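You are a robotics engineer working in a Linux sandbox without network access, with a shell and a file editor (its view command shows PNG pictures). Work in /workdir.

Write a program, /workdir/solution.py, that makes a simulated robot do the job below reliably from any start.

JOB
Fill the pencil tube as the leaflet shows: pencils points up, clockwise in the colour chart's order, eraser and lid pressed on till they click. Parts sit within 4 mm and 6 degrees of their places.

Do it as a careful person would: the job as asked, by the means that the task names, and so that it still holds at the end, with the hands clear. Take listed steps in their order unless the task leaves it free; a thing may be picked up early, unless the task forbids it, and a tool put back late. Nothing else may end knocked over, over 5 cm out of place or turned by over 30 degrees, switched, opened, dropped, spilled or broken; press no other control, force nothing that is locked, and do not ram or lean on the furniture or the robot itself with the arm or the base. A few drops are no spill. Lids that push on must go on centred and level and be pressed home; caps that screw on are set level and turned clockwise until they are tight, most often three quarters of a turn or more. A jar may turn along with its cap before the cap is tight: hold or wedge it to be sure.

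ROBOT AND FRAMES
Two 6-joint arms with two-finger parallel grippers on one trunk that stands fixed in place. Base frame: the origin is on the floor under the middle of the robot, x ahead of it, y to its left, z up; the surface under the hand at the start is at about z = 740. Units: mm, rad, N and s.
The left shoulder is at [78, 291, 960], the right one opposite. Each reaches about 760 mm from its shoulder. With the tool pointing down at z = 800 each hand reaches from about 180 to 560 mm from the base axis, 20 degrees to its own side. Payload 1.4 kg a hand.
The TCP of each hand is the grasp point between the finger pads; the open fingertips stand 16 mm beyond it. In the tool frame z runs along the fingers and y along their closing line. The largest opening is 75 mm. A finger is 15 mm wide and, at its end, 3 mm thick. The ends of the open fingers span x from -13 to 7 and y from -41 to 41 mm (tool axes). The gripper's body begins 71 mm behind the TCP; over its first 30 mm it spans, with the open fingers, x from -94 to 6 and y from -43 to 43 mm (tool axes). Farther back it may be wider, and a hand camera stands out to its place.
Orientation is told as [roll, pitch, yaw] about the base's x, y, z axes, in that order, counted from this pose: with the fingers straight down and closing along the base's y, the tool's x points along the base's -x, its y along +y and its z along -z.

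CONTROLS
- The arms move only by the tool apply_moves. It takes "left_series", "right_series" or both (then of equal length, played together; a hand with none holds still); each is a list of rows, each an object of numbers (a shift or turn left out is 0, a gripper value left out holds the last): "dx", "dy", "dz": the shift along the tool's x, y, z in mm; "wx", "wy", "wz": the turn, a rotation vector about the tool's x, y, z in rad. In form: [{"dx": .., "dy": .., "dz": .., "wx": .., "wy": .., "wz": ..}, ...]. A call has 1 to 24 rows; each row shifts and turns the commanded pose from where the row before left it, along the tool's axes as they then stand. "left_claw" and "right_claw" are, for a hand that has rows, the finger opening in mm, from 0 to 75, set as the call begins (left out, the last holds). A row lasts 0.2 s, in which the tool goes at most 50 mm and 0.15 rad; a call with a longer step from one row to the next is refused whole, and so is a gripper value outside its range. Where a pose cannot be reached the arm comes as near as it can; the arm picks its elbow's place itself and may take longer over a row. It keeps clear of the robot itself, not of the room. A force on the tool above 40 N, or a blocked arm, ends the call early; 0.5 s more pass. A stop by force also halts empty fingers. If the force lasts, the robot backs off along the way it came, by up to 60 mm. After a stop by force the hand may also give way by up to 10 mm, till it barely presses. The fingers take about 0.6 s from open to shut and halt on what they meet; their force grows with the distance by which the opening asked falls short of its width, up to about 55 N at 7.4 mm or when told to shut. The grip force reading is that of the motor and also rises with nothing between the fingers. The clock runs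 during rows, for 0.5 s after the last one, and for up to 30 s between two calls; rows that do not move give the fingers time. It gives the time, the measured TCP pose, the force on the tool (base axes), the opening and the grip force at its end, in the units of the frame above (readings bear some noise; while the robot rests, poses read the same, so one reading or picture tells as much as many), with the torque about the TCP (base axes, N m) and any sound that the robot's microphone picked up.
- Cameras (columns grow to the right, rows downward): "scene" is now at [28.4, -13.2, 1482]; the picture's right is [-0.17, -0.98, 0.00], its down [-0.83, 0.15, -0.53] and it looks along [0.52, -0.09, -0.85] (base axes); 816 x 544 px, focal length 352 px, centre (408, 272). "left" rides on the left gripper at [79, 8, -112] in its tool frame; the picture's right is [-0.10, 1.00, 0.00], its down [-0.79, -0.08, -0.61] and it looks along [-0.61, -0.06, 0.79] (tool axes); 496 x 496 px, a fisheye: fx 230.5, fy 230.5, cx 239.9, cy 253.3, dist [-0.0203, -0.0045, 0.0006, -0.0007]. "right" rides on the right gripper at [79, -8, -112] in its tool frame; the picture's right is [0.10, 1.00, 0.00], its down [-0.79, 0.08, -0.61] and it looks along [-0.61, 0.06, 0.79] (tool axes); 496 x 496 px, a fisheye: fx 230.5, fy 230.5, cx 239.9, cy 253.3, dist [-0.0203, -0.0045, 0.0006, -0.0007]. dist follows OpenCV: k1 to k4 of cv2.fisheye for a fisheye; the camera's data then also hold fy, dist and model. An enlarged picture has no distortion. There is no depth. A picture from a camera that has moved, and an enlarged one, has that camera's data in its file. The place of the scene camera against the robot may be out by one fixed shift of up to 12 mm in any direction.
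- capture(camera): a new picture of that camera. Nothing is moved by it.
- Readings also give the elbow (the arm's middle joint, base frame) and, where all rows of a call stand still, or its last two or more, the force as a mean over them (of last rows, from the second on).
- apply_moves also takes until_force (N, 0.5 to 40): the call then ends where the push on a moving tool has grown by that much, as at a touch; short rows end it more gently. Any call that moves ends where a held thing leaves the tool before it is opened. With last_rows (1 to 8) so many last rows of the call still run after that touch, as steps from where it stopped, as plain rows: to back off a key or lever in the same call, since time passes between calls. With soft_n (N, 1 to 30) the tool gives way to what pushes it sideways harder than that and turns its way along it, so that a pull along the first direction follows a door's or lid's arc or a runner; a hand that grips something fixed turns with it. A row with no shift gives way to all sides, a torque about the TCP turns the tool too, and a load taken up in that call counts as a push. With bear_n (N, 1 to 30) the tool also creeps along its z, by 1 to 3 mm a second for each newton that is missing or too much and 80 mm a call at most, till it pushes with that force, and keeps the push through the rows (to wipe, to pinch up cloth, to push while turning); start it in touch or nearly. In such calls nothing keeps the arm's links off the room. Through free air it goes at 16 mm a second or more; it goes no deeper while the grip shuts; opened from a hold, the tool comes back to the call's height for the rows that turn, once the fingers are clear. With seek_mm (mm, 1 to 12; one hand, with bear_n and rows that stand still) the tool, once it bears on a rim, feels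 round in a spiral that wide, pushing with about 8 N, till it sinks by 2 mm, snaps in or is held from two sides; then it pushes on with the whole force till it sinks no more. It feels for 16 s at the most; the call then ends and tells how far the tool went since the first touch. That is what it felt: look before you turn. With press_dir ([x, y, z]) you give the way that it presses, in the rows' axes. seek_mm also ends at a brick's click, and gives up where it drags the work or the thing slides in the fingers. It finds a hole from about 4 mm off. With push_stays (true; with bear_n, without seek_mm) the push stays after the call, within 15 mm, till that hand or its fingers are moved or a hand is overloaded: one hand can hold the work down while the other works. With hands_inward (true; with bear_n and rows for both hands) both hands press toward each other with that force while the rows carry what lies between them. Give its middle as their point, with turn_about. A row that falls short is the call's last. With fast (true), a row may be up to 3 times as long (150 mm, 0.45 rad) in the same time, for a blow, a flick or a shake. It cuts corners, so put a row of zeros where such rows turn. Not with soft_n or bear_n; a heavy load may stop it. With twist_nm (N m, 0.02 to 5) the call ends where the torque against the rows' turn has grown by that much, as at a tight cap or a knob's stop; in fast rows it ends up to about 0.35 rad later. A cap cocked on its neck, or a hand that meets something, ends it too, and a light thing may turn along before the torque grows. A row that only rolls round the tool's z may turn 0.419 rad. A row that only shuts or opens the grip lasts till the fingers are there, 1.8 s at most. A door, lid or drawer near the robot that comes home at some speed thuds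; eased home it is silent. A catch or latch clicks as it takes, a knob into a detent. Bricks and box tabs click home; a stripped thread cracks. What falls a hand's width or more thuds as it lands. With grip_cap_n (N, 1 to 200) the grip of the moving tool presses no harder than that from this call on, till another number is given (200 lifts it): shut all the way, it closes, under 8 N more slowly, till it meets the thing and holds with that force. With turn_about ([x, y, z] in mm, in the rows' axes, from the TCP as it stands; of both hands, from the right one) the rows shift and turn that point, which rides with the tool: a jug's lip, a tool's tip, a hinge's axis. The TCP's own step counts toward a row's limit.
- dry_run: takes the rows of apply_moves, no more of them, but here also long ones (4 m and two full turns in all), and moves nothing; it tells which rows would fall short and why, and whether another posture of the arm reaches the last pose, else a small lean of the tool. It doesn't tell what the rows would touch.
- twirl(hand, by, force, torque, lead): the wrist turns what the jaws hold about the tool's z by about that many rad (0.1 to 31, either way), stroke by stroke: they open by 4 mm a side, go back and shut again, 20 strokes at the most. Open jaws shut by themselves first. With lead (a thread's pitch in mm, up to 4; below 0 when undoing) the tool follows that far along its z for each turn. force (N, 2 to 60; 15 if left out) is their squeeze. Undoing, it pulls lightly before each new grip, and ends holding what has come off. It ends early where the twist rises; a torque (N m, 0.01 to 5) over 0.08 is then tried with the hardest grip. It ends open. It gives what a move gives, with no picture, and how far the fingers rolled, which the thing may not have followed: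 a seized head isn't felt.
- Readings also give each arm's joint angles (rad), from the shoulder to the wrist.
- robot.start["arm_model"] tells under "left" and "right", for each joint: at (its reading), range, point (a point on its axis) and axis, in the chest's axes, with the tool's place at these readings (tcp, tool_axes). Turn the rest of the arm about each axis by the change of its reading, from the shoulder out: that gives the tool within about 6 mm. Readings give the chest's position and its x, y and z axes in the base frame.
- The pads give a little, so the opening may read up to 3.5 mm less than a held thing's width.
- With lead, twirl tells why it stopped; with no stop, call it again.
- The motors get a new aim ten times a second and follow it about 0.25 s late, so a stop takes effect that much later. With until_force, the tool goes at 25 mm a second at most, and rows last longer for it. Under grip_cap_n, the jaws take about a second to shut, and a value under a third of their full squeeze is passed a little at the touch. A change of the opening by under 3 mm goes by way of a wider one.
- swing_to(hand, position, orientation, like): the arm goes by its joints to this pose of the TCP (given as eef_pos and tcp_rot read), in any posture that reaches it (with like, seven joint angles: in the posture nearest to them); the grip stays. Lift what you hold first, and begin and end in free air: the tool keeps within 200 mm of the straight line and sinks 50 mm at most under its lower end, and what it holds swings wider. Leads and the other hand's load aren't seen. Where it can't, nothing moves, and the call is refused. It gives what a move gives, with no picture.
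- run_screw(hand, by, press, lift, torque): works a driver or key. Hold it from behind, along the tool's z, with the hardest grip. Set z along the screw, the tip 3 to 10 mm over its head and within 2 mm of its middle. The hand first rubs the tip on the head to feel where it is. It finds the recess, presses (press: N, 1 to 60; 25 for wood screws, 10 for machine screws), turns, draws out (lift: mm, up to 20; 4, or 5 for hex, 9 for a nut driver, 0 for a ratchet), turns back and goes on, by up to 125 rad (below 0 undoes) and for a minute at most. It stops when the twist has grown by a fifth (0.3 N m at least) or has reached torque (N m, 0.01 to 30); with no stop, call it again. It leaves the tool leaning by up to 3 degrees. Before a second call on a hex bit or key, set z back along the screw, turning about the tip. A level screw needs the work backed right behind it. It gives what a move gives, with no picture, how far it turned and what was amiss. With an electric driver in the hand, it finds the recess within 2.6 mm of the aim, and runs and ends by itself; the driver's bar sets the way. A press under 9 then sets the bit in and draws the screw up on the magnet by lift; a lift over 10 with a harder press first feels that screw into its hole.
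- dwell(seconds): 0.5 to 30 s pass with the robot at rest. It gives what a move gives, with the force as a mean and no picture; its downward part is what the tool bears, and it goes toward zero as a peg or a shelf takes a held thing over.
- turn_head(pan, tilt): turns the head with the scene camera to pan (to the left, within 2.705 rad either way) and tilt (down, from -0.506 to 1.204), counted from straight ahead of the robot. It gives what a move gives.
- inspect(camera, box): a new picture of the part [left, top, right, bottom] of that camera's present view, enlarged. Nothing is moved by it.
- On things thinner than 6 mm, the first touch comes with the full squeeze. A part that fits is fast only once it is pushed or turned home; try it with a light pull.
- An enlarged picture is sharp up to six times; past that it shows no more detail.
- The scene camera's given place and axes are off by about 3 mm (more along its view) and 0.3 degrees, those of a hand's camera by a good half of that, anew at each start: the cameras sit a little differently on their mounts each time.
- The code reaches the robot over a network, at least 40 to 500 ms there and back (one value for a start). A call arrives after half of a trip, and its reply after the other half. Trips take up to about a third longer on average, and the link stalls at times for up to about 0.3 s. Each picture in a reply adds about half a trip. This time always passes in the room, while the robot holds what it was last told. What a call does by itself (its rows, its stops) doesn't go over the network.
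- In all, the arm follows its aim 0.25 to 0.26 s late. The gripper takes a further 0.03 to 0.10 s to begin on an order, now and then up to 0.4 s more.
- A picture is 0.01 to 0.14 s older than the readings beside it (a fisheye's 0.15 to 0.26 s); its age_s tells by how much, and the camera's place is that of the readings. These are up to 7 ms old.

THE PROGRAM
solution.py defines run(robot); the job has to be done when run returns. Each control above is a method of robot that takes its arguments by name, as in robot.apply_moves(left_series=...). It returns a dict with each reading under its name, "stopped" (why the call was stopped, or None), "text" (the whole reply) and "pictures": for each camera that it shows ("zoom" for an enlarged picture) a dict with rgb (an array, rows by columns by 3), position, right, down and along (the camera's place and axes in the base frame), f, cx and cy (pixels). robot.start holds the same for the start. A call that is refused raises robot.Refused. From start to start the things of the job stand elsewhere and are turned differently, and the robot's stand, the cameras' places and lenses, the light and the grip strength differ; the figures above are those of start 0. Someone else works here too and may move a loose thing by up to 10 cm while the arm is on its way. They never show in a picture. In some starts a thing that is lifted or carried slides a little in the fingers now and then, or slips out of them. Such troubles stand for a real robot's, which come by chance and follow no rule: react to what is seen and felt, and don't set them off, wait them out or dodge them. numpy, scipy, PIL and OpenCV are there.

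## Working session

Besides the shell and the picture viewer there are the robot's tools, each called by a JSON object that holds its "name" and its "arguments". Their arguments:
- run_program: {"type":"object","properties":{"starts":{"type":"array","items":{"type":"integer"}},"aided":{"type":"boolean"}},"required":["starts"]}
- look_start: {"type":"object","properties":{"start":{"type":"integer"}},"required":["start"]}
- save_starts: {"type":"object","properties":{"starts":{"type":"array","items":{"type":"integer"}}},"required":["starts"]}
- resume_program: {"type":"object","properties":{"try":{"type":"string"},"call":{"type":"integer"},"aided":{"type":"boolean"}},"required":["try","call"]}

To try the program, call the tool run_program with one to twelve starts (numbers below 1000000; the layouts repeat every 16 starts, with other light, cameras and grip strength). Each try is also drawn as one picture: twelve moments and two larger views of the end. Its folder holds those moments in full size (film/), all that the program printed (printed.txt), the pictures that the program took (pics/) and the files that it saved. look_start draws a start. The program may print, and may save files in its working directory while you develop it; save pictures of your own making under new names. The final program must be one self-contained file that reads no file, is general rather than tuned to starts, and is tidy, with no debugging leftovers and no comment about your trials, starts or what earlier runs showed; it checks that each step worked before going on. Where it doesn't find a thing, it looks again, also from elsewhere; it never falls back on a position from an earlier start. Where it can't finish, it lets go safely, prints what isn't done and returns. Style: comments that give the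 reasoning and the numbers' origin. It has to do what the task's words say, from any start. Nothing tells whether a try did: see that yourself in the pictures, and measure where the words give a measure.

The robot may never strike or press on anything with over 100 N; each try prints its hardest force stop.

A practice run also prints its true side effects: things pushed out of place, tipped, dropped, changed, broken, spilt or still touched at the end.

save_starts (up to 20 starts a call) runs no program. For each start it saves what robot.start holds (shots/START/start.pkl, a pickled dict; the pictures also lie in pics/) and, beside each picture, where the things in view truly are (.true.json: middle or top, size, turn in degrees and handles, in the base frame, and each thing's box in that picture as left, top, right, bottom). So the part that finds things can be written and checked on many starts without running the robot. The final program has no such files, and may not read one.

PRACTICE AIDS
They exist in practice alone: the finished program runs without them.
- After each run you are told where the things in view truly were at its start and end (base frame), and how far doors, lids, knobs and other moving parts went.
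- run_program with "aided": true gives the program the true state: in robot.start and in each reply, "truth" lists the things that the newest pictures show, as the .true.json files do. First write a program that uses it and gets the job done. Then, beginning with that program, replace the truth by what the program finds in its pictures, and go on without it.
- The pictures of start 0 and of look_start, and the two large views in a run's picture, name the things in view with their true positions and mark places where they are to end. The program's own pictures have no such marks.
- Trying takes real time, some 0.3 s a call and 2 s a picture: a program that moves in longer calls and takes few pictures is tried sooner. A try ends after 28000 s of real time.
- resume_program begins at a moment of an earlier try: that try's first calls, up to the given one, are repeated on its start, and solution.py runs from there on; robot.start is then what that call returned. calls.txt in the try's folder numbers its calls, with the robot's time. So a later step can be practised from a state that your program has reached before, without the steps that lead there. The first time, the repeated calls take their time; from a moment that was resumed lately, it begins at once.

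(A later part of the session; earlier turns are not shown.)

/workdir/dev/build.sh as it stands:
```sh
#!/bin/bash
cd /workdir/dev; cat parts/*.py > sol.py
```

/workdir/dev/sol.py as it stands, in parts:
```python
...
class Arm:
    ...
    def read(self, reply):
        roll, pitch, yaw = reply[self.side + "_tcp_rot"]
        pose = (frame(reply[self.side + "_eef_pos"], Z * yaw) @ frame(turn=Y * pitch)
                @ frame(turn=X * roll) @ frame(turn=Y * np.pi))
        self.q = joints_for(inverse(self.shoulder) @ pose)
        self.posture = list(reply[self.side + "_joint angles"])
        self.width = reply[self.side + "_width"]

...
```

```bash
cd /workdir/dev; cat parts/5_rig.py
```

```text
# ------------------------------------------------------------------ moving and looking

# The share of an outline found on edges: true fits give 0.6 to 0.95, false ones less.
GOOD_FIT, SURE_FIT = 0.5, 0.6
# By how much a joint that is moved misses its goal (rad); the first one has backlash too.
STEER_SCATTER = np.array([0.0030, 0.0012, 0.0016, 0.0012, 0.0012, 0.0012])
JOINT_SETS = np.array(list(itertools.product((0, 1), repeat=6)))


def allowance(within, turn=0.12):
    """The miss that may be left: sideways, in height, in lean and in turn about the upright."""
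    lean = min(0.012 * within, turn)
    return np.array([within, within, max(within, 2), lean, lean, turn])


class Rig:
    """The robot's controls, kept in step with the estimate."""

    def __init__(self, robot):
        self.robot = robot
        self.arms = {side: Arm(side, robot.start) for side in ("left", "right")}
        self.views = {name: Picture(name, data) for name, data in robot.start["pictures"].items()}
        self.world = World(self.arms, self.views)
        self.mounts = {side: [] for side in self.arms}  # how cameras' and tools' readings differ
        self.clicks = 0

    def tool(self, arm):
        return self.world.pose(arm.side + " tool")

    def listen(self, reply):
        heard = str(reply.get("heard"))
        self.clicks += "snap" in heard or "click" in heard
        return reply

    def note(self, reply):
        """Take in the readings of a reply."""
        self.listen(reply)
        for arm in self.arms.values():
            before = arm.q
            arm.read(reply)
            self.world.travelled(arm, arm.q - before)

    def anchor(self, arm, aim):
        """Set the robot's commanded pose outright, as rows can only shift it from where it is."""
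        pose = arm.shoulder @ chain(aim)[-1] @ frame(turn=-Y * np.pi)
        arm.aim = aim
        with suppress(self.robot.Refused):
            self.note(self.robot.swing_to(
                hand=arm.side, position=pose[:3, 3].tolist(), like=arm.posture,
                orientation=Rotation.from_matrix(pose[:3, :3]).as_euler("xyz").tolist()))

    def play(self, arm, aims, still=1, **options):
        """Take an arm's aim through joint angles, a row each. Tells why, if it was cut short."""
        rows = arm.rows_through(aims) + [{}] * still
        if len(aims):
            arm.aim, arm.parked = aims[-1], False
        for first in range(0, len(rows), 24):
            options[arm.side + "_series"] = rows[first:first + 24]
            try:
                reply = self.robot.apply_moves(**options)
                self.note(reply)
                why = reply["stopped"] or next((key for key in reply if "out of reach" in key), None)
            except self.robot.Refused as refusal:
                why = f"refused ({refusal})"
            if why:  # a stop changes what both arms are commanded to
                for each in self.arms.values():
                    self.anchor(each, each.q)
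                return why
        return None

    def drive(self, arm, waypoints, stride, moved=np.ones(6), extra=np.zeros(6), **options):
        """Move the joints through waypoints, each aim leading its joint by friction and lag."""
        path, here = [], arm.q
        for waypoint in waypoints:
            path += between(here, waypoint, stride)
            here = waypoint
        steps = np.diff([arm.q, *path, path[-1]], axis=0)
        way = np.where(abs(steps[-2]) > 1e-6, np.sign(steps[-2]), 0) * moved
        # A joint that is to stay gets its aim eased toward the middle of its friction.
        middle = (arm.slack[1] - arm.slack[-1]) / 2
        rest = middle + 0.6 * np.clip(arm.aim - arm.q - middle - extra, -FRICTION, FRICTION)
        leads = np.where(way != 0, arm.ahead(steps[:-1]), rest) + extra + WRIST_LEAD * steps[1:]
        aims = []
        for aim in np.clip(path + leads, LOWER + 0.005, UPPER - 0.005):
            aims += between(aims[-1] if aims else arm.aim, aim, 49, 0.149)
        arm.last_way = np.where(way != 0, way, arm.last_way)
        return self.play(arm, aims, **options)

    def travel(self, arm, goal, **options):
        """Go to joint angles through free air, drawing the hand up and back where that is needed."""
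        obstacles = self.world.obstacles(arm)
        ends = [self.world.clearance(arm, q, obstacles) for q in (arm.q, goal)]
        routes = []
        for lifts in sorted(itertools.product((0, 0.15, 0.35, 0.6), repeat=2), key=sum):
            # Leaning the upper arm back lifts the hand; the wrist takes back most of the tilt.
            vias = [np.clip(q + lift * np.array([0, -1, 0, 0.6, 0, 0]), LOWER + 0.05, UPPER - 0.05)
                    for q, lift in zip((arm.q, goal), lifts) if lift]
            route = [arm.q, *vias, goal]
            path = [q for a, b in zip(route, route[1:]) for q in between(a, b, 30)]
            # 35 mm cover the lag and the cut corners; next to the ends their own gap must do.
            wanted = [min(35, ends[0] + 4 * k, ends[1] + 4 * (len(path) - 1 - k)) for k in range(len(path))]
            gap = min(self.world.clearance(arm, q, obstacles) - want for q, want in zip(path, wanted))
            routes.append((gap - 6 * sum(lifts), gap, route[1:]))  # a detour has to gain something
            if gap > -1:
                break
        _, gap, best = max(routes, key=lambda route: route[0])
        if gap < -25:
            raise Setback(f"the {arm.side} arm found no free way")
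        arm.unlearn()
        if why := self.drive(arm, best, 42, still=3, **options):
            raise Setback(f"the {arm.side} arm was stopped: {why}")

    def park(self, arm, swing=0.9):
        """Fold an arm away to its own side, where it hides nothing."""
        goal = np.array([swing * arm.outward, -0.35, 1.95, 0.8, 0, 0])
        if abs(goal - arm.q).max() > 0.15:
            self.travel(arm, goal)
            self.anchor(arm, arm.aim)  # hundreds of rows add up to some thousandths of a rad
        arm.parked = True

    def relax(self, arm):
        """Bring the aims back to within the joints' friction, so that the hand pushes no more."""
        self.drive(arm, [arm.q], 10, np.zeros(6))

    def press(self, arm, point, force):
        """Push down with a point of the tool and ease off in one call; between calls nothing is heard."""
        give = -force * self.world.joint_motions(arm, carry(self.tool(arm), point))[2] / 1000 / STIFFNESS
        full = np.clip(arm.q + give + np.clip(give, -FRICTION, FRICTION), LOWER + 0.005, UPPER - 0.005)
        self.play(arm, between(arm.aim, full, 18) + [full] * 3 + between(full, arm.q, 40))

    def miss(self, arm, goal, point, q=None):
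        """What a point of the tool and the tool's turn lack of a goal pose, in the base's axes."""
        tool = self.world.links(arm, q)[-1]
        return np.concatenate([carry(goal, point) - carry(tool, point), twist_of(goal @ inverse(tool))[3:]])

    def steer(self, arm, goal, point, allowed, stride, push=None):
        """One step toward a goal pose, weighing the miss at a point of the tool by what is allowed.

        Every joint that moves adds its own scatter, so the step uses just the set of joints that
        promises the least miss. In touch with something, push (N) leans the aims downward as well.
        """
        motions = self.world.joint_motions(arm, carry(self.tool(arm), point))
        scaled, miss = motions / allowed[:, None], self.miss(arm, goal, point) / allowed
        solvers = np.linalg.pinv(scaled * JOINT_SETS[:, None, :])
        steps = solvers @ miss
        scatter = STEER_SCATTER * np.where(steps * arm.last_way > 0, 1, 1.5) * JOINT_SETS
        cost = ((miss - steps @ scaled.T) ** 2).sum(1) + (scatter ** 2 * (scaled ** 2).sum(0)).sum(1)
        choice = 1 + np.argmin(cost[1:])
        step = steps[choice]
        step = step + solvers[choice] @ (self.miss(arm, goal, point, arm.q + step) / allowed)
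        # Falling a little short is better than going too far, as turning back scatters more.
        step = (step - np.clip(0.15 * step, -0.002, 0.002)) * JOINT_SETS[choice]
        if room_left(arm.q + step) < 0:
            raise Setback(f"the {arm.side} arm is at the end of its reach")
        extra = -(push or 0) * motions[2] / 1000 / STIFFNESS
        still = int(abs(step).max() > 0.004)
        if why := self.drive(arm, [arm.q + step], stride, JOINT_SETS[choice], extra, still=still):
            raise Setback(f"the {arm.side} arm was stopped: {why}")
        if push is None:
            arm.learn(step)

    def glide(self, arm, goal, point, within, turn=0.12, stride=14, leg=45):
        """Steer along a straight line, leg by leg, until the point is within so many mm."""
        allowed, tries = allowance(within, turn), 6
        while tries > 0:
            miss = self.miss(arm, goal, point)
            if max(np.linalg.norm((miss / allowed)[:2]), abs(miss / allowed)[2:].max()) < 1:
                return
            share = 1 / np.ceil(np.linalg.norm(miss[:3]) / leg + 1e-9)
            tries -= 1 if share == 1 else 0.2
            self.steer(arm, shifted(goal, (share - 1) * miss[:3]), point, allowed, stride)
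        if np.linalg.norm(self.miss(arm, goal, point)[:3]) > 2 * within + 3:
            raise Setback(f"the {arm.side} hand was held up")

    def claw(self, arm, opening, squeeze=200):
        """Set the fingers and give them time; told to shut, they hold with squeeze newtons."""
        arm.opening, arm.squeeze = opening, squeeze
        rows = 5 if opening == 0 else 2  # under a cap the fingers take a second to shut
        self.play(arm, [], still=rows, grip_cap_n=squeeze, **{arm.side + "_claw": opening})

    def picture(self, camera, points, margin):
        """A new picture, enlarged so that it holds these points even if they are margin mm off."""
        points = carry(inverse(self.world.pose(camera)), points)
        return self.enlarged(camera, self.box(self.views[camera], points, margin))

    def enlarged(self, camera, box):
        """A new picture of a box of the view, or of the whole view if there is no box."""
        if box is None:
            data = self.listen(self.robot.capture(camera=camera))["pictures"][camera]
        else:
            reply = self.robot.inspect(camera=camera, box=[int(v) for v in box])
            data = self.listen(reply)["pictures"]["zoom"]
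        picture = Picture(camera, data, self.views[camera].wood)
        if camera == "scene":
            self.world.offset[camera] = picture.pose
        else:  # the picture's pose is a newer reading of the arm than the last reply
            arm, mounts = self.arms[camera], self.mounts[camera]
            seat = inverse(arm.shoulder) @ picture.pose
            mounts.append(twist_of(inverse(chain(arm.q)[-1] @ self.world.offset[camera]) @ seat))
            mount = self.world.offset[camera] @ from_twist(np.median(mounts, axis=0))
            arm.q = joints_for(seat @ inverse(mount))
        return picture

    @staticmethod
    def box(view, points, margin):
        """The part of a view to enlarge for points (camera's axes) that may be margin mm off."""
        points = points[view.shows(points)]
        if not len(points):
            return None
        pixels = view.project(points)
        pad = 3 + margin * view.focal / np.linalg.norm(points, axis=1).min()
        low, high = pixels.min(0) - pad, pixels.max(0) + pad
        least = view.size / 6 if view.fisheye is None else 50  # past six times nothing is gained
        half = np.minimum(np.maximum(high - low, least), view.size) / 2
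        middle = np.clip((low + high) / 2, half, view.size - half)
        # A fisheye's box is enlarged only if its corners lie within 63 degrees (247 pixels).
        for _ in range(12):
            if view.fisheye is None or np.linalg.norm(abs(middle - view.centre) + half) < 247:
                return [*(middle - half), *(middle + half)]
            middle, half = middle - unit(middle - view.centre), half - half / half.max()
        return None

    def look(self, camera, names, focus=None):
        """Measure parts in one picture. Per part: True if seen, False if not there, None if hidden."""
        world = self.world
        if focus is None:
            focus = np.vstack([carry(world.pose(name), SHAPES[name].skin) for name in names])
        margin = 2.5 * np.sqrt(np.diag(world.doubt(names[0], camera)[0])[:3].max())
        picture, seen = self.picture(camera, focus, margin), {}
        for name in reversed(names):  # the first one last, when what hides it has been placed
            world.loosen(name, FIT_FLOOR / 2)  # the same view again is no fresh evidence
            fit = world.fit(picture, name)
            seen[name] = fit and bool(fit.quality > GOOD_FIT)
            if seen[name]:
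                world.accept(fit)
        return seen
```

```bash
cd /workdir/dev; ./build.sh; python3 undef.py sol.py | grep -v "^unused \."; cp sol.py ../solution.py; cp sol.py sol_034.py; rm -rf parts_034; cp -r parts parts_034; python3 -c "import ast;ast.parse(open('/workdir/solution.py').read())"; md5sum ../solution.py
```

```text
unused globals {'SHAFT', 'FINGER', 'run'}
unused methods []
unread attrs set()
long []
5735239e972c0cd657b00ec64e81e111  ../solution.py
```

{"name": "run_program", "arguments": {"starts": [92,93,94,95,99,100,101,102,104,106,107,137], "aided": false}}

```text
start 92: the program ran to its end; ended at 1362 s after 976 calls; force stops 0; side effects: none; picture: runs/034_start92/film.png
truly, at the start (base frame, mm): round stone holder middle [500.0, -150.0, 755.0], turned -80.0 degrees; short card tube middle [323.0, -425.0, 784.0], turned -16.0 degrees; ten-hole insert middle [308.0, -122.0, 796.0], turned 134.0 degrees; red drawing pencil middle [520.0, 101.0, 761.0], turned -90.0 degrees; orange drawing pencil middle [520.0, 5.0, 761.0], turned -90.0 degrees; yellow drawing pencil middle [520.0, 173.0, 761.0], turned -90.0 degrees; green drawing pencil middle [520.0, 53.0, 761.0], turned -90.0 degrees; teal drawing pencil middle [520.0, -43.0, 761.0], turned -90.0 degrees; blue drawing pencil middle [520.0, 125.0, 761.0], turned -90.0 degrees; purple drawing pencil middle [520.0, 29.0, 761.0], turned -90.0 degrees; pink drawing pencil middle [520.0, 149.0, 761.0], turned -90.0 degrees; brown drawing pencil middle [520.0, -19.0, 761.0], turned -90.0 degrees; black drawing pencil middle [520.0, 77.0, 761.0], turned -90.0 degrees; round cap eraser middle [535.0, -499.0, 752.0], turned 116.0 degrees; tall clear lid middle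 [478.0, -325.0, 807.0], turned -6.0 degrees; pencil tray middle [520.0, 65.0, 750.0], turned -90.0 degrees
truly, at the end (base frame, mm): round stone holder middle [500.0, -150.0, 755.0], turned -80.0 degrees; short card tube middle [500.0, -150.0, 794.0], turned 90.0 degrees; ten-hole insert middle [500.0, -150.0, 810.0], turned 136.0 degrees; red drawing pencil middle [483.0, -148.0, 844.0], turned -132.0 degrees; orange drawing pencil middle [487.0, -138.0, 844.0], turned -111.0 degrees; yellow drawing pencil middle [497.0, -133.0, 844.0], turned -103.0 degrees; green drawing pencil middle [508.0, -135.0, 844.0], turned -101.0 degrees; teal drawing pencil middle [515.0, -142.0, 844.0], turned -114.0 degrees; blue drawing pencil middle [517.0, -154.0, 844.0], turned -112.0 degrees; purple drawing pencil middle [512.0, -163.0, 844.0], turned -142.0 degrees; pink drawing pencil middle [503.0, -168.0, 844.0], turned -99.0 degrees; brown drawing pencil middle [492.0, -167.0, 844.0], turned -128.0 degrees; black drawing pencil middle [485.0, -159.0, 844.0], turned -113.0 degrees; round cap eraser middle [500.0, -150.0, 870.0], turned -177.0 degrees; tall clear lid middle [500.0, -150.0, 879.0], turned 42.0 degrees; teal t-shirt middle [524.0, -720.0, 775.0]
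The pencil tube is filled and closed.

start 93: the program ran to its end; ended at 1160 s after 1008 calls; force stops 0; side effects: none; picture: runs/034_start93/film.png
truly, at the start (base frame, mm): round stone holder middle [627.0, -152.0, 755.0], turned 5.0 degrees; short card tube middle [519.0, -206.0, 784.0], turned -5.0 degrees; ten-hole insert middle [345.0, -509.0, 796.0], turned -69.0 degrees; red drawing pencil middle [520.0, 101.0, 761.0], turned -90.0 degrees; orange drawing pencil middle [520.0, 5.0, 761.0], turned -90.0 degrees; yellow drawing pencil middle [520.0, 173.0, 761.0], turned -90.0 degrees; green drawing pencil middle [520.0, 53.0, 761.0], turned -90.0 degrees; teal drawing pencil middle [520.0, -43.0, 761.0], turned -90.0 degrees; blue drawing pencil middle [520.0, 125.0, 761.0], turned -90.0 degrees; purple drawing pencil middle [520.0, 29.0, 761.0], turned -90.0 degrees; pink drawing pencil middle [520.0, 149.0, 761.0], turned -90.0 degrees; brown drawing pencil middle [520.0, -19.0, 761.0], turned -90.0 degrees; black drawing pencil middle [520.0, 77.0, 761.0], turned -90.0 degrees; round cap eraser middle [510.0, -147.0, 752.0], turned -128.0 degrees; tall clear lid middle [532.0, -371.0, 807.0], turned -32.0 degrees; pencil tray middle [520.0, 65.0, 750.0], turned -90.0 degrees
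truly, at the end (base frame, mm): round stone holder middle [627.0, -152.0, 755.0], turned 5.0 degrees; short card tube middle [628.0, -152.0, 794.0], turned -2.0 degrees; ten-hole insert middle [628.0, -152.0, 810.0], turned 7.0 degrees; red drawing pencil middle [611.0, -155.0, 844.0], turned -131.0 degrees; orange drawing pencil middle [613.0, -144.0, 844.0], turned 10.0 degrees; yellow drawing pencil middle [621.0, -136.0, 844.0], turned -105.0 degrees; green drawing pencil middle [632.0, -135.0, 844.0], turned -138.0 degrees; teal drawing pencil middle [641.0, -140.0, 844.0], turned -101.0 degrees; blue drawing pencil middle [646.0, -150.0, 844.0], turned -105.0 degrees; purple drawing pencil middle [644.0, -161.0, 844.0], turned -105.0 degrees; pink drawing pencil middle [636.0, -168.0, 844.0], turned -105.0 degrees; brown drawing pencil middle [625.0, -170.0, 844.0], turned -115.0 degrees; black drawing pencil middle [616.0, -165.0, 844.0], turned -116.0 degrees; round cap eraser middle [628.0, -152.0, 870.0], turned -100.0 degrees; tall clear lid middle [628.0, -152.0, 879.0], turned 27.0 degrees; teal t-shirt middle [524.0, -720.0, 775.0]
The pencil tube is filled and closed.

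start 94: the program ran to its end; ended at 83 s after 66 calls; force stops 0; side effects: none; picture: runs/034_start94/film.png
truly, at the start (base frame, mm): round stone holder middle [557.0, -150.0, 755.0], turned -83.0 degrees; short card tube middle [320.0, -299.0, 784.0], turned 123.0 degrees; ten-hole insert middle [600.0, -533.0, 796.0], turned 19.0 degrees; red drawing pencil middle [520.0, 101.0, 761.0], turned -90.0 degrees; orange drawing pencil middle [520.0, 5.0, 761.0], turned -90.0 degrees; yellow drawing pencil middle [520.0, 173.0, 761.0], turned -90.0 degrees; green drawing pencil middle [520.0, 53.0, 761.0], turned -90.0 degrees; teal drawing pencil middle [520.0, -43.0, 761.0], turned -90.0 degrees; blue drawing pencil middle [520.0, 125.0, 761.0], turned -90.0 degrees; purple drawing pencil middle [520.0, 29.0, 761.0], turned -90.0 degrees; pink drawing pencil middle [520.0, 149.0, 761.0], turned -90.0 degrees; brown drawing pencil middle [520.0, -19.0, 761.0], turned -90.0 degrees; black drawing pencil middle [520.0, 77.0, 761.0], turned -90.0 degrees; round cap eraser middle [400.0, -125.0, 752.0], turned -104.0 degrees; tall clear lid middle [456.0, -390.0, 807.0], turned -99.0 degrees; pencil tray middle [520.0, 65.0, 750.0], turned -90.0 degrees
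truly, at the end (base frame, mm): round stone holder middle [557.0, -150.0, 755.0], turned -83.0 degrees; short card tube middle [328.0, -240.0, 784.0], turned 124.0 degrees; ten-hole insert middle [600.0, -533.0, 796.0], turned 19.0 degrees; red drawing pencil middle [520.0, 101.0, 761.0], turned -90.0 degrees; orange drawing pencil middle [520.0, 5.0, 761.0], turned -90.0 degrees; yellow drawing pencil middle [520.0, 173.0, 761.0], turned -90.0 degrees; green drawing pencil middle [520.0, 53.0, 761.0], turned -90.0 degrees; teal drawing pencil middle [520.0, -43.0, 761.0], turned -90.0 degrees; blue drawing pencil middle [520.0, 125.0, 761.0], turned -90.0 degrees; purple drawing pencil middle [520.0, 29.0, 761.0], turned -90.0 degrees; pink drawing pencil middle [520.0, 149.0, 761.0], turned -90.0 degrees; brown drawing pencil middle [520.0, -19.0, 761.0], turned -90.0 degrees; black drawing pencil middle [520.0, 77.0, 761.0], turned -90.0 degrees; round cap eraser middle [400.0, -125.0, 752.0], turned -104.0 degrees; tall clear lid middle [456.0, -390.0, 807.0], turned -99.0 degrees; teal t-shirt middle [524.0, -720.0, 775.0]
tube: the right camera does not show the tube where it was
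tube: the right arm found no free way
tube: the right arm found no free way
tube: the right arm found no free way
tube: the right arm found no free way
tube: the right arm found no free way
tube: the right arm found no free way
tube: the right arm found no free way
tube: the right arm found no free way
tube: the right arm found no free way
Not fitted: tube, insert, eraser, red, orange, yellow, green, teal, blue, purple, pink, brown, black, lid

start 95: the program ran to its end; ended at 1173 s after 986 calls; force stops 0; side effects: none; picture: runs/034_start95/film.png
truly, at the start (base frame, mm): round stone holder middle [505.0, -148.0, 755.0], turned -90.0 degrees; short card tube middle [315.0, -288.0, 784.0], turned -63.0 degrees; ten-hole insert middle [507.0, -340.0, 802.0], turned -171.0 degrees; red drawing pencil middle [544.0, 100.0, 761.0], turned -95.0 degrees; orange drawing pencil middle [536.0, 4.0, 761.0], turned -95.0 degrees; yellow drawing pencil middle [551.0, 172.0, 761.0], turned -95.0 degrees; green drawing pencil middle [540.0, 52.0, 761.0], turned -95.0 degrees; teal drawing pencil middle [531.0, -43.0, 761.0], turned -95.0 degrees; blue drawing pencil middle [546.0, 124.0, 761.0], turned -95.0 degrees; purple drawing pencil middle [538.0, 28.0, 761.0], turned -95.0 degrees; pink drawing pencil middle [548.0, 148.0, 761.0], turned -95.0 degrees; brown drawing pencil middle [533.0, -20.0, 761.0], turned -95.0 degrees; black drawing pencil middle [542.0, 76.0, 761.0], turned -95.0 degrees; round cap eraser middle [411.0, -411.0, 752.0], turned -47.0 degrees; tall clear lid middle [645.0, -267.0, 801.0], turned 102.0 degrees; tube tray middle [515.0, -340.0, 747.0], turned -90.0 degrees
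truly, at the end (base frame, mm): round stone holder middle [505.0, -148.0, 755.0], turned -90.0 degrees; short card tube middle [505.0, -148.0, 794.0], turned -69.0 degrees; ten-hole insert middle [505.0, -148.0, 810.0], turned -116.0 degrees; red drawing pencil middle [487.0, -146.0, 844.0], turned -141.0 degrees; orange drawing pencil middle [493.0, -135.0, 844.0], turned -126.0 degrees; yellow drawing pencil middle [502.0, -130.0, 844.0], turned -133.0 degrees; green drawing pencil middle [513.0, -131.0, 844.0], turned -102.0 degrees; teal drawing pencil middle [521.0, -139.0, 844.0], turned -126.0 degrees; blue drawing pencil middle [523.0, -150.0, 844.0], turned -108.0 degrees; purple drawing pencil middle [518.0, -160.0, 844.0], turned -134.0 degrees; pink drawing pencil middle [509.0, -165.0, 844.0], turned -104.0 degrees; brown drawing pencil middle [497.0, -165.0, 844.0], turned -147.0 degrees; black drawing pencil middle [490.0, -157.0, 844.0], turned -107.0 degrees; round cap eraser middle [505.0, -148.0, 870.0], turned 19.0 degrees; tall clear lid middle [505.0, -148.0, 879.0], turned 140.0 degrees; teal t-shirt middle [524.0, -720.0, 775.0]
The pencil tube is filled and closed.

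start 99: the program ran to its end; ended at 1223 s after 977 calls; force stops 0; side effects: none; picture: runs/034_start99/film.png
truly, at the start (base frame, mm): round stone holder middle [505.0, -155.0, 755.0], turned -87.0 degrees; short card tube middle [514.0, -407.0, 790.0], turned -50.0 degrees; ten-hole insert middle [393.0, -124.0, 796.0], turned -9.0 degrees; red drawing pencil middle [520.0, 101.0, 761.0], turned -90.0 degrees; orange drawing pencil middle [520.0, 5.0, 761.0], turned -90.0 degrees; yellow drawing pencil middle [520.0, 173.0, 761.0], turned -90.0 degrees; green drawing pencil middle [520.0, 53.0, 761.0], turned -90.0 degrees; teal drawing pencil middle [520.0, -43.0, 761.0], turned -90.0 degrees; blue drawing pencil middle [520.0, 125.0, 761.0], turned -90.0 degrees; purple drawing pencil middle [520.0, 29.0, 761.0], turned -90.0 degrees; pink drawing pencil middle [520.0, 149.0, 761.0], turned -90.0 degrees; brown drawing pencil middle [520.0, -19.0, 761.0], turned -90.0 degrees; black drawing pencil middle [520.0, 77.0, 761.0], turned -90.0 degrees; round cap eraser middle [673.0, -240.0, 752.0], turned -68.0 degrees; tall clear lid middle [650.0, -318.0, 801.0], turned -161.0 degrees; pencil tray middle [520.0, 65.0, 750.0], turned -90.0 degrees
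truly, at the end (base frame, mm): round stone holder middle [505.0, -155.0, 755.0], turned -87.0 degrees; short card tube middle [505.0, -155.0, 794.0], turned 3.0 degrees; ten-hole insert middle [505.0, -155.0, 810.0], turned 1.0 degrees; red drawing pencil middle [487.0, -156.0, 844.0], turned -78.0 degrees; orange drawing pencil middle [490.0, -145.0, 844.0], turned -107.0 degrees; yellow drawing pencil middle [500.0, -139.0, 844.0], turned -106.0 degrees; green drawing pencil middle [510.0, -138.0, 844.0], turned -115.0 degrees; teal drawing pencil middle [519.0, -144.0, 844.0], turned -103.0 degrees; blue drawing pencil middle [522.0, -155.0, 844.0], turned -135.0 degrees; purple drawing pencil middle [519.0, -165.0, 844.0], turned -111.0 degrees; pink drawing pencil middle [511.0, -173.0, 844.0], turned -109.0 degrees; brown drawing pencil middle [500.0, -172.0, 844.0], turned -108.0 degrees; black drawing pencil middle [490.0, -166.0, 844.0], turned -128.0 degrees; round cap eraser middle [505.0, -155.0, 870.0], turned -1.0 degrees; tall clear lid middle [505.0, -155.0, 879.0], turned -111.0 degrees; teal t-shirt middle [524.0, -720.0, 775.0]
insert: the right hand was held up
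The pencil tube is filled and closed.

start 100: the program ran to its end; ended at 1399 s after 970 calls; force stops 0; side effects: none; picture: runs/034_start100/film.png
truly, at the start (base frame, mm): round stone holder middle [515.0, -50.0, 755.0], turned -90.0 degrees; short card tube middle [551.0, -214.0, 790.0], turned 44.0 degrees; ten-hole insert middle [484.0, -303.0, 802.0], turned -153.0 degrees; red drawing pencil middle [526.0, 197.0, 761.0], turned -94.0 degrees; orange drawing pencil middle [519.0, 101.0, 761.0], turned -94.0 degrees; yellow drawing pencil middle [531.0, 268.0, 761.0], turned -94.0 degrees; green drawing pencil middle [523.0, 149.0, 761.0], turned -94.0 degrees; teal drawing pencil middle [516.0, 53.0, 761.0], turned -94.0 degrees; blue drawing pencil middle [528.0, 220.0, 761.0], turned -94.0 degrees; purple drawing pencil middle [521.0, 125.0, 761.0], turned -94.0 degrees; pink drawing pencil middle [529.0, 244.0, 761.0], turned -94.0 degrees; brown drawing pencil middle [518.0, 77.0, 761.0], turned -94.0 degrees; black drawing pencil middle [524.0, 173.0, 761.0], turned -94.0 degrees; round cap eraser middle [419.0, -77.0, 752.0], turned 163.0 degrees; tall clear lid middle [652.0, -217.0, 801.0], turned -168.0 degrees; tube tray middle [506.0, -238.0, 747.0], turned -92.0 degrees
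truly, at the end (base frame, mm): round stone holder middle [515.0, -50.0, 755.0], turned -90.0 degrees; short card tube middle [515.0, -50.0, 794.0], turned 85.0 degrees; ten-hole insert middle [515.0, -51.0, 810.0], turned -98.0 degrees; red drawing pencil middle [498.0, -54.0, 844.0], turned -123.0 degrees; orange drawing pencil middle [499.0, -42.0, 844.0], turned -99.0 degrees; yellow drawing pencil middle [507.0, -35.0, 844.0], turned -60.0 degrees; green drawing pencil middle [518.0, -33.0, 844.0], turned -85.0 degrees; teal drawing pencil middle [528.0, -37.0, 844.0], turned -96.0 degrees; blue drawing pencil middle [534.0, -48.0, 844.0], turned -97.0 degrees; purple drawing pencil middle [532.0, -58.0, 844.0], turned -99.0 degrees; pink drawing pencil middle [523.0, -66.0, 844.0], turned -96.0 degrees; brown drawing pencil middle [513.0, -68.0, 844.0], turned -96.0 degrees; black drawing pencil middle [502.0, -63.0, 844.0], turned -113.0 degrees; round cap eraser middle [515.0, -51.0, 870.0], turned -179.0 degrees; tall clear lid middle [515.0, -50.0, 879.0], turned -115.0 degrees; teal t-shirt middle [524.0, -620.0, 775.0]
The pencil tube is filled and closed.

start 101: the program ran to its end; ended at 1304 s after 983 calls; force stops 0; side effects: none; picture: runs/034_start101/film.png
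truly, at the start (base frame, mm): round stone holder middle [375.0, -151.0, 755.0], turned 81.0 degrees; short card tube middle [606.0, -151.0, 784.0], turned -153.0 degrees; ten-hole insert middle [350.0, -323.0, 796.0], turned -129.0 degrees; red drawing pencil middle [520.0, 101.0, 761.0], turned -90.0 degrees; orange drawing pencil middle [520.0, 5.0, 761.0], turned -90.0 degrees; yellow drawing pencil middle [520.0, 173.0, 761.0], turned -90.0 degrees; green drawing pencil middle [520.0, 53.0, 761.0], turned -90.0 degrees; teal drawing pencil middle [520.0, -43.0, 761.0], turned -90.0 degrees; blue drawing pencil middle [520.0, 125.0, 761.0], turned -90.0 degrees; purple drawing pencil middle [520.0, 29.0, 761.0], turned -90.0 degrees; pink drawing pencil middle [520.0, 149.0, 761.0], turned -90.0 degrees; brown drawing pencil middle [520.0, -19.0, 761.0], turned -90.0 degrees; black drawing pencil middle [520.0, 77.0, 761.0], turned -90.0 degrees; round cap eraser middle [570.0, -552.0, 752.0], turned 126.0 degrees; tall clear lid middle [652.0, -503.0, 801.0], turned -59.0 degrees; pencil tray middle [520.0, 65.0, 750.0], turned -90.0 degrees
truly, at the end (base frame, mm): round stone holder middle [376.0, -151.0, 755.0], turned 81.0 degrees; short card tube middle [376.0, -151.0, 794.0], turned -124.0 degrees; ten-hole insert middle [376.0, -151.0, 810.0], turned 63.0 degrees; red drawing pencil middle [359.0, -148.0, 844.0], turned -103.0 degrees; orange drawing pencil middle [363.0, -138.0, 844.0], turned -109.0 degrees; yellow drawing pencil middle [373.0, -133.0, 844.0], turned -101.0 degrees; green drawing pencil middle [384.0, -135.0, 844.0], turned -98.0 degrees; teal drawing pencil middle [392.0, -142.0, 844.0], turned -109.0 degrees; blue drawing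 pencil middle [393.0, -154.0, 844.0], turned -104.0 degrees; purple drawing pencil middle [389.0, -163.0, 844.0], turned -120.0 degrees; pink drawing pencil middle [379.0, -168.0, 844.0], turned -104.0 degrees; brown drawing pencil middle [368.0, -167.0, 844.0], turned -140.0 degrees; black drawing pencil middle [360.0, -159.0, 844.0], turned -112.0 degrees; round cap eraser middle [376.0, -151.0, 870.0], turned -139.0 degrees; tall clear lid middle [376.0, -151.0, 879.0], turned 5.0 degrees; teal t-shirt middle [524.0, -720.0, 775.0]
insert: the right arm was stopped: stopped in row 4 (right hand): the held thing left the tool; the commanded pose is now the measured one
The pencil tube is filled and closed.

start 102: the program ran to its end; ended at 1350 s after 946 calls; force stops 0; side effects: none; picture: runs/034_start102/film.png
truly, at the start (base frame, mm): round stone holder middle [503.0, -148.0, 755.0], turned -88.0 degrees; short card tube middle [637.0, -201.0, 784.0], turned 144.0 degrees; ten-hole insert middle [650.0, -385.0, 796.0], turned 148.0 degrees; red drawing pencil middle [520.0, 101.0, 761.0], turned -90.0 degrees; orange drawing pencil middle [520.0, 5.0, 761.0], turned -90.0 degrees; yellow drawing pencil middle [520.0, 173.0, 761.0], turned -90.0 degrees; green drawing pencil middle [520.0, 53.0, 761.0], turned -90.0 degrees; teal drawing pencil middle [520.0, -43.0, 761.0], turned -90.0 degrees; blue drawing pencil middle [520.0, 125.0, 761.0], turned -90.0 degrees; purple drawing pencil middle [520.0, 29.0, 761.0], turned -90.0 degrees; pink drawing pencil middle [520.0, 149.0, 761.0], turned -90.0 degrees; brown drawing pencil middle [520.0, -19.0, 761.0], turned -90.0 degrees; black drawing pencil middle [520.0, 77.0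, 761.0], turned -90.0 degrees; round cap eraser middle [493.0, -423.0, 758.0], turned -108.0 degrees; tall clear lid middle [485.0, -294.0, 807.0], turned 88.0 degrees; tube tray middle [515.0, -340.0, 747.0], turned -90.0 degrees
truly, at the end (base frame, mm): round stone holder middle [503.0, -148.0, 755.0], turned -88.0 degrees; short card tube middle [504.0, -148.0, 794.0], turned -162.0 degrees; ten-hole insert middle [504.0, -148.0, 810.0], turned -171.0 degrees; red drawing pencil middle [486.0, -151.0, 844.0], turned -136.0 degrees; orange drawing pencil middle [488.0, -140.0, 844.0], turned 173.0 degrees; yellow drawing pencil middle [496.0, -132.0, 844.0], turned -101.0 degrees; green drawing pencil middle [507.0, -130.0, 844.0], turned -113.0 degrees; teal drawing pencil middle [517.0, -135.0, 844.0], turned -113.0 degrees; blue drawing pencil middle [522.0, -145.0, 844.0], turned -114.0 degrees; purple drawing pencil middle [520.0, -156.0, 844.0], turned -104.0 degrees; pink drawing pencil middle [512.0, -164.0, 844.0], turned -102.0 degrees; brown drawing pencil middle [501.0, -166.0, 844.0], turned -80.0 degrees; black drawing pencil middle [491.0, -161.0, 844.0], turned -133.0 degrees; round cap eraser middle [504.0, -148.0, 870.0], turned -44.0 degrees; tall clear lid middle [504.0, -148.0, 879.0], turned 127.0 degrees; teal t-shirt middle [524.0, -720.0, 775.0]
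The pencil tube is filled and closed.

start 104: the program ran to its end; ended at 1260 s after 1032 calls; force stops 0; side effects: none; picture: runs/034_start104/film.png
truly, at the start (base frame, mm): round stone holder middle [525.0, -153.0, 755.0], turned -93.0 degrees; short card tube middle [569.0, -305.0, 790.0], turned -108.0 degrees; ten-hole insert middle [358.0, -390.0, 796.0], turned -7.0 degrees; red drawing pencil middle [532.0, 104.0, 761.0], turned -85.0 degrees; orange drawing pencil middle [541.0, 8.0, 761.0], turned -85.0 degrees; yellow drawing pencil middle [525.0, 175.0, 761.0], turned -85.0 degrees; green drawing pencil middle [536.0, 56.0, 761.0], turned -85.0 degrees; teal drawing pencil middle [545.0, -40.0, 761.0], turned -85.0 degrees; blue drawing pencil middle [530.0, 127.0, 761.0], turned -85.0 degrees; purple drawing pencil middle [538.0, 32.0, 761.0], turned -85.0 degrees; pink drawing pencil middle [527.0, 151.0, 761.0], turned -85.0 degrees; brown drawing pencil middle [543.0, -16.0, 761.0], turned -85.0 degrees; black drawing pencil middle [534.0, 80.0, 761.0], turned -85.0 degrees; round cap eraser middle [625.0, -531.0, 752.0], turned 32.0 degrees; tall clear lid middle [401.0, -142.0, 801.0], turned -31.0 degrees; tube tray middle [515.0, -340.0, 747.0], turned -90.0 degrees
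truly, at the end (base frame, mm): round stone holder middle [525.0, -153.0, 755.0], turned -93.0 degrees; short card tube middle [526.0, -153.0, 794.0], turned -42.0 degrees; ten-hole insert middle [526.0, -153.0, 810.0], turned 59.0 degrees; red drawing pencil middle [509.0, -149.0, 844.0], turned -115.0 degrees; orange drawing pencil middle [515.0, -140.0, 844.0], turned -71.0 degrees; yellow drawing pencil middle [525.0, -135.0, 844.0], turned -104.0 degrees; green drawing pencil middle [536.0, -138.0, 844.0], turned -98.0 degrees; teal drawing pencil middle [542.0, -146.0, 844.0], turned -179.0 degrees; blue drawing pencil middle [543.0, -157.0, 844.0], turned -111.0 degrees; purple drawing pencil middle [538.0, -166.0, 844.0], turned -130.0 degrees; pink drawing pencil middle [528.0, -172.0, 844.0], turned -108.0 degrees; brown drawing pencil middle [517.0, -169.0, 844.0], turned -116.0 degrees; black drawing pencil middle [510.0, -160.0, 844.0], turned -110.0 degrees; round cap eraser middle [526.0, -153.0, 870.0], turned 104.0 degrees; tall clear lid middle [526.0, -153.0, 879.0], turned -4.0 degrees; teal t-shirt middle [524.0, -720.0, 775.0]
The pencil tube is filled and closed.

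start 106: the program ran to its end; ended at 1498 s after 1022 calls; force stops 0; side effects: none; picture: runs/034_start106/film.png
truly, at the start (base frame, mm): round stone holder middle [525.0, -152.0, 755.0], turned -86.0 degrees; short card tube middle [384.0, -123.0, 784.0], turned -180.0 degrees; ten-hole insert middle [525.0, -390.0, 802.0], turned -107.0 degrees; red drawing pencil middle [528.0, 99.0, 761.0], turned -90.0 degrees; orange drawing pencil middle [528.0, 3.0, 761.0], turned -90.0 degrees; yellow drawing pencil middle [528.0, 171.0, 761.0], turned -90.0 degrees; green drawing pencil middle [528.0, 51.0, 761.0], turned -90.0 degrees; teal drawing pencil middle [528.0, -45.0, 761.0], turned -90.0 degrees; blue drawing pencil middle [528.0, 123.0, 761.0], turned -90.0 degrees; purple drawing pencil middle [528.0, 27.0, 761.0], turned -90.0 degrees; pink drawing pencil middle [528.0, 147.0, 761.0], turned -90.0 degrees; brown drawing pencil middle [528.0, -21.0, 761.0], turned -90.0 degrees; black drawing pencil middle [528.0, 75.0, 761.0], turned -90.0 degrees; round cap eraser middle [440.0, -369.0, 758.0], turned -158.0 degrees; tall clear lid middle [645.0, -165.0, 801.0], turned 12.0 degrees; tube tray middle [514.0, -348.0, 747.0], turned -94.0 degrees
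truly, at the end (base frame, mm): round stone holder middle [525.0, -152.0, 755.0], turned -86.0 degrees; short card tube middle [526.0, -152.0, 794.0], turned -161.0 degrees; ten-hole insert middle [526.0, -152.0, 810.0], turned -53.0 degrees; red drawing pencil middle [509.0, -158.0, 844.0], turned -94.0 degrees; orange drawing pencil middle [509.0, -147.0, 844.0], turned -105.0 degrees; yellow drawing pencil middle [515.0, -138.0, 844.0], turned -110.0 degrees; green drawing pencil middle [526.0, -134.0, 844.0], turned -132.0 degrees; teal drawing pencil middle [537.0, -137.0, 844.0], turned -100.0 degrees; blue drawing pencil middle [543.0, -146.0, 844.0], turned -123.0 degrees; purple drawing pencil middle [543.0, -158.0, 844.0], turned -78.0 degrees; pink drawing pencil middle [536.0, -166.0, 844.0], turned -103.0 degrees; brown drawing pencil middle [526.0, -170.0, 844.0], turned -85.0 degrees; black drawing pencil middle [516.0, -166.0, 844.0], turned -105.0 degrees; round cap eraser middle [526.0, -152.0, 870.0], turned -114.0 degrees; tall clear lid middle [526.0, -152.0, 879.0], turned 2.0 degrees; teal t-shirt middle [524.0, -720.0, 775.0]
The pencil tube is filled and closed.

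start 107: the program ran to its end; ended at 1374 s after 983 calls; force stops 0; side effects: none; picture: runs/034_start107/film.png
truly, at the start (base frame, mm): round stone holder middle [516.0, -101.0, 755.0], turned 92.0 degrees; short card tube middle [534.0, -219.0, 790.0], turned 43.0 degrees; ten-hole insert middle [370.0, -318.0, 796.0], turned 13.0 degrees; red drawing pencil middle [537.0, 154.0, 761.0], turned -82.0 degrees; orange drawing pencil middle [551.0, 59.0, 761.0], turned -82.0 degrees; yellow drawing pencil middle [527.0, 226.0, 761.0], turned -82.0 degrees; green drawing pencil middle [544.0, 107.0, 761.0], turned -82.0 degrees; teal drawing pencil middle [558.0, 12.0, 761.0], turned -82.0 degrees; blue drawing pencil middle [534.0, 178.0, 761.0], turned -82.0 degrees; purple drawing pencil middle [548.0, 83.0, 761.0], turned -82.0 degrees; pink drawing pencil middle [530.0, 202.0, 761.0], turned -82.0 degrees; brown drawing pencil middle [555.0, 36.0, 761.0], turned -82.0 degrees; black drawing pencil middle [541.0, 131.0, 761.0], turned -82.0 degrees; round cap eraser middle [603.0, -162.0, 752.0], turned -163.0 degrees; tall clear lid middle [640.0, -312.0, 801.0], turned -114.0 degrees; tube tray middle [515.0, -290.0, 747.0], turned -90.0 degrees
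truly, at the end (base frame, mm): round stone holder middle [516.0, -101.0, 755.0], turned 92.0 degrees; short card tube middle [517.0, -101.0, 794.0], turned 87.0 degrees; ten-hole insert middle [517.0, -101.0, 810.0], turned 72.0 degrees; red drawing pencil middle [499.0, -101.0, 844.0], turned -99.0 degrees; orange drawing pencil middle [503.0, -90.0, 844.0], turned -107.0 degrees; yellow drawing pencil middle [511.0, -84.0, 844.0], turned -93.0 degrees; green drawing pencil middle [523.0, -84.0, 844.0], turned -89.0 degrees; teal drawing pencil middle [532.0, -90.0, 844.0], turned -100.0 degrees; blue drawing pencil middle [535.0, -101.0, 844.0], turned -100.0 degrees; purple drawing pencil middle [531.0, -112.0, 844.0], turned -123.0 degrees; pink drawing pencil middle [523.0, -118.0, 844.0], turned -92.0 degrees; brown drawing pencil middle [512.0, -119.0, 844.0], turned -79.0 degrees; black drawing pencil middle [503.0, -111.0, 844.0], turned -111.0 degrees; round cap eraser middle [517.0, -101.0, 870.0], turned -163.0 degrees; tall clear lid middle [517.0, -101.0, 879.0], turned -62.0 degrees; teal t-shirt middle [524.0, -670.0, 775.0]
The pencil tube is filled and closed.

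start 137: the program ran to its end; ended at 1820 s after 1211 calls; force stops 0; side effects: none; picture: runs/034_start137/film.png
truly, at the start (base frame, mm): round stone holder middle [631.0, 131.0, 755.0], turned 139.0 degrees; short card tube middle [392.0, 103.0, 784.0], turned 44.0 degrees; ten-hole insert middle [704.0, -21.0, 802.0], turned 179.0 degrees; red drawing pencil middle [437.0, 297.0, 761.0], turned -45.0 degrees; orange drawing pencil middle [505.0, 229.0, 761.0], turned -45.0 degrees; yellow drawing pencil middle [387.0, 348.0, 761.0], turned -45.0 degrees; green drawing pencil middle [471.0, 263.0, 761.0], turned -45.0 degrees; teal drawing pencil middle [539.0, 195.0, 761.0], turned -45.0 degrees; blue drawing pencil middle [420.0, 314.0, 761.0], turned -45.0 degrees; purple drawing pencil middle [488.0, 246.0, 761.0], turned -45.0 degrees; pink drawing pencil middle [403.0, 331.0, 761.0], turned -45.0 degrees; brown drawing pencil middle [522.0, 212.0, 761.0], turned -45.0 degrees; black drawing pencil middle [454.0, 280.0, 761.0], turned -45.0 degrees; round cap eraser middle [632.0, -125.0, 752.0], turned -163.0 degrees; tall clear lid middle [566.0, -28.0, 801.0], turned -57.0 degrees; pencil tray middle [463.0, 272.0, 750.0], turned -45.0 degrees
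truly, at the end (base frame, mm): round stone holder middle [631.0, 131.0, 755.0], turned 139.0 degrees; short card tube middle [631.0, 130.0, 794.0], turned 26.0 degrees; ten-hole insert middle [631.0, 130.0, 810.0], turned 166.0 degrees; red drawing pencil middle [619.0, 144.0, 844.0], turned -8.0 degrees; orange drawing pencil middle [630.0, 148.0, 844.0], turned -73.0 degrees; yellow drawing pencil middle [640.0, 146.0, 844.0], turned -76.0 degrees; green drawing pencil middle [648.0, 137.0, 844.0], turned -129.0 degrees; teal drawing pencil middle [648.0, 126.0, 844.0], turned -66.0 degrees; blue drawing pencil middle [643.0, 117.0, 844.0], turned -69.0 degrees; purple drawing pencil middle [632.0, 113.0, 844.0], turned -85.0 degrees; pink drawing pencil middle [622.0, 115.0, 844.0], turned -83.0 degrees; brown drawing pencil middle [615.0, 124.0, 844.0], turned -79.0 degrees; black drawing pencil middle [614.0, 135.0, 844.0], turned -72.0 degrees; round cap eraser middle [631.0, 130.0, 870.0], turned 179.0 degrees; tall clear lid middle [631.0, 130.0, 879.0], turned -65.0 degrees
The pencil tube is filled and closed.
```

```bash
cd /workdir; cut -c1-170 runs/034_start94/calls.txt | tail -45; ls runs/034_start94/pics | tail -40
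```

```text
22 35.1 s inspect
23 35.4 s inspect
24 35.6 s inspect
25 36.0 s inspect
26 36.2 s inspect
27 36.5 s inspect
28 41.3 s apply_moves
29 41.4 s inspect
30 42.8 s apply_moves
31 44.1 s apply_moves
32 44.2 s inspect
33 45.3 s apply_moves
34 46.3 s apply_moves
35 47.5 s apply_moves
36 48.7 s apply_moves
37 52.5 s apply_moves
38 53.3 s swing_to
39 53.4 s inspect
40 53.6 s inspect
41 53.8 s inspect
42 54.1 s inspect
43 54.2 s inspect
44 54.3 s inspect
45 54.5 s inspect
46 54.6 s inspect
47 54.7 s inspect
48 54.9 s capture
49 66.5 s inspect
50 68.4 s inspect
51 68.6 s inspect
52 70.0 s inspect
53 70.2 s inspect
54 71.7 s inspect
55 72.0 s inspect
56 73.5 s inspect
57 73.8 s inspect
58 75.5 s inspect
59 75.7 s inspect
60 77.3 s inspect
61 77.5 s inspect
62 79.1 s inspect
63 79.3 s inspect
64 81.0 s inspect
65 81.2 s inspect
66 82.9 s inspect
055_zoom.json
055_zoom.png
056_scene.json
056_scene.png
057_zoom.json
057_zoom.png
059_zoom.json
059_zoom.png
060_zoom.json
060_zoom.png
061_zoom.json
061_zoom.png
062_zoom.json
062_zoom.png
063_zoom.json
063_zoom.png
065_zoom.json
065_zoom.png
066_zoom.json
066_zoom.png
067_zoom.json
067_zoom.png
068_zoom.json
068_zoom.png
069_zoom.json
069_zoom.png
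070_zoom.json
070_zoom.png
072_zoom.json
072_zoom.png
073_zoom.json
073_zoom.png
074_zoom.json
074_zoom.png
075_zoom.json
075_zoom.png
076_zoom.json
076_zoom.png
077_zoom.json
077_zoom.png
```

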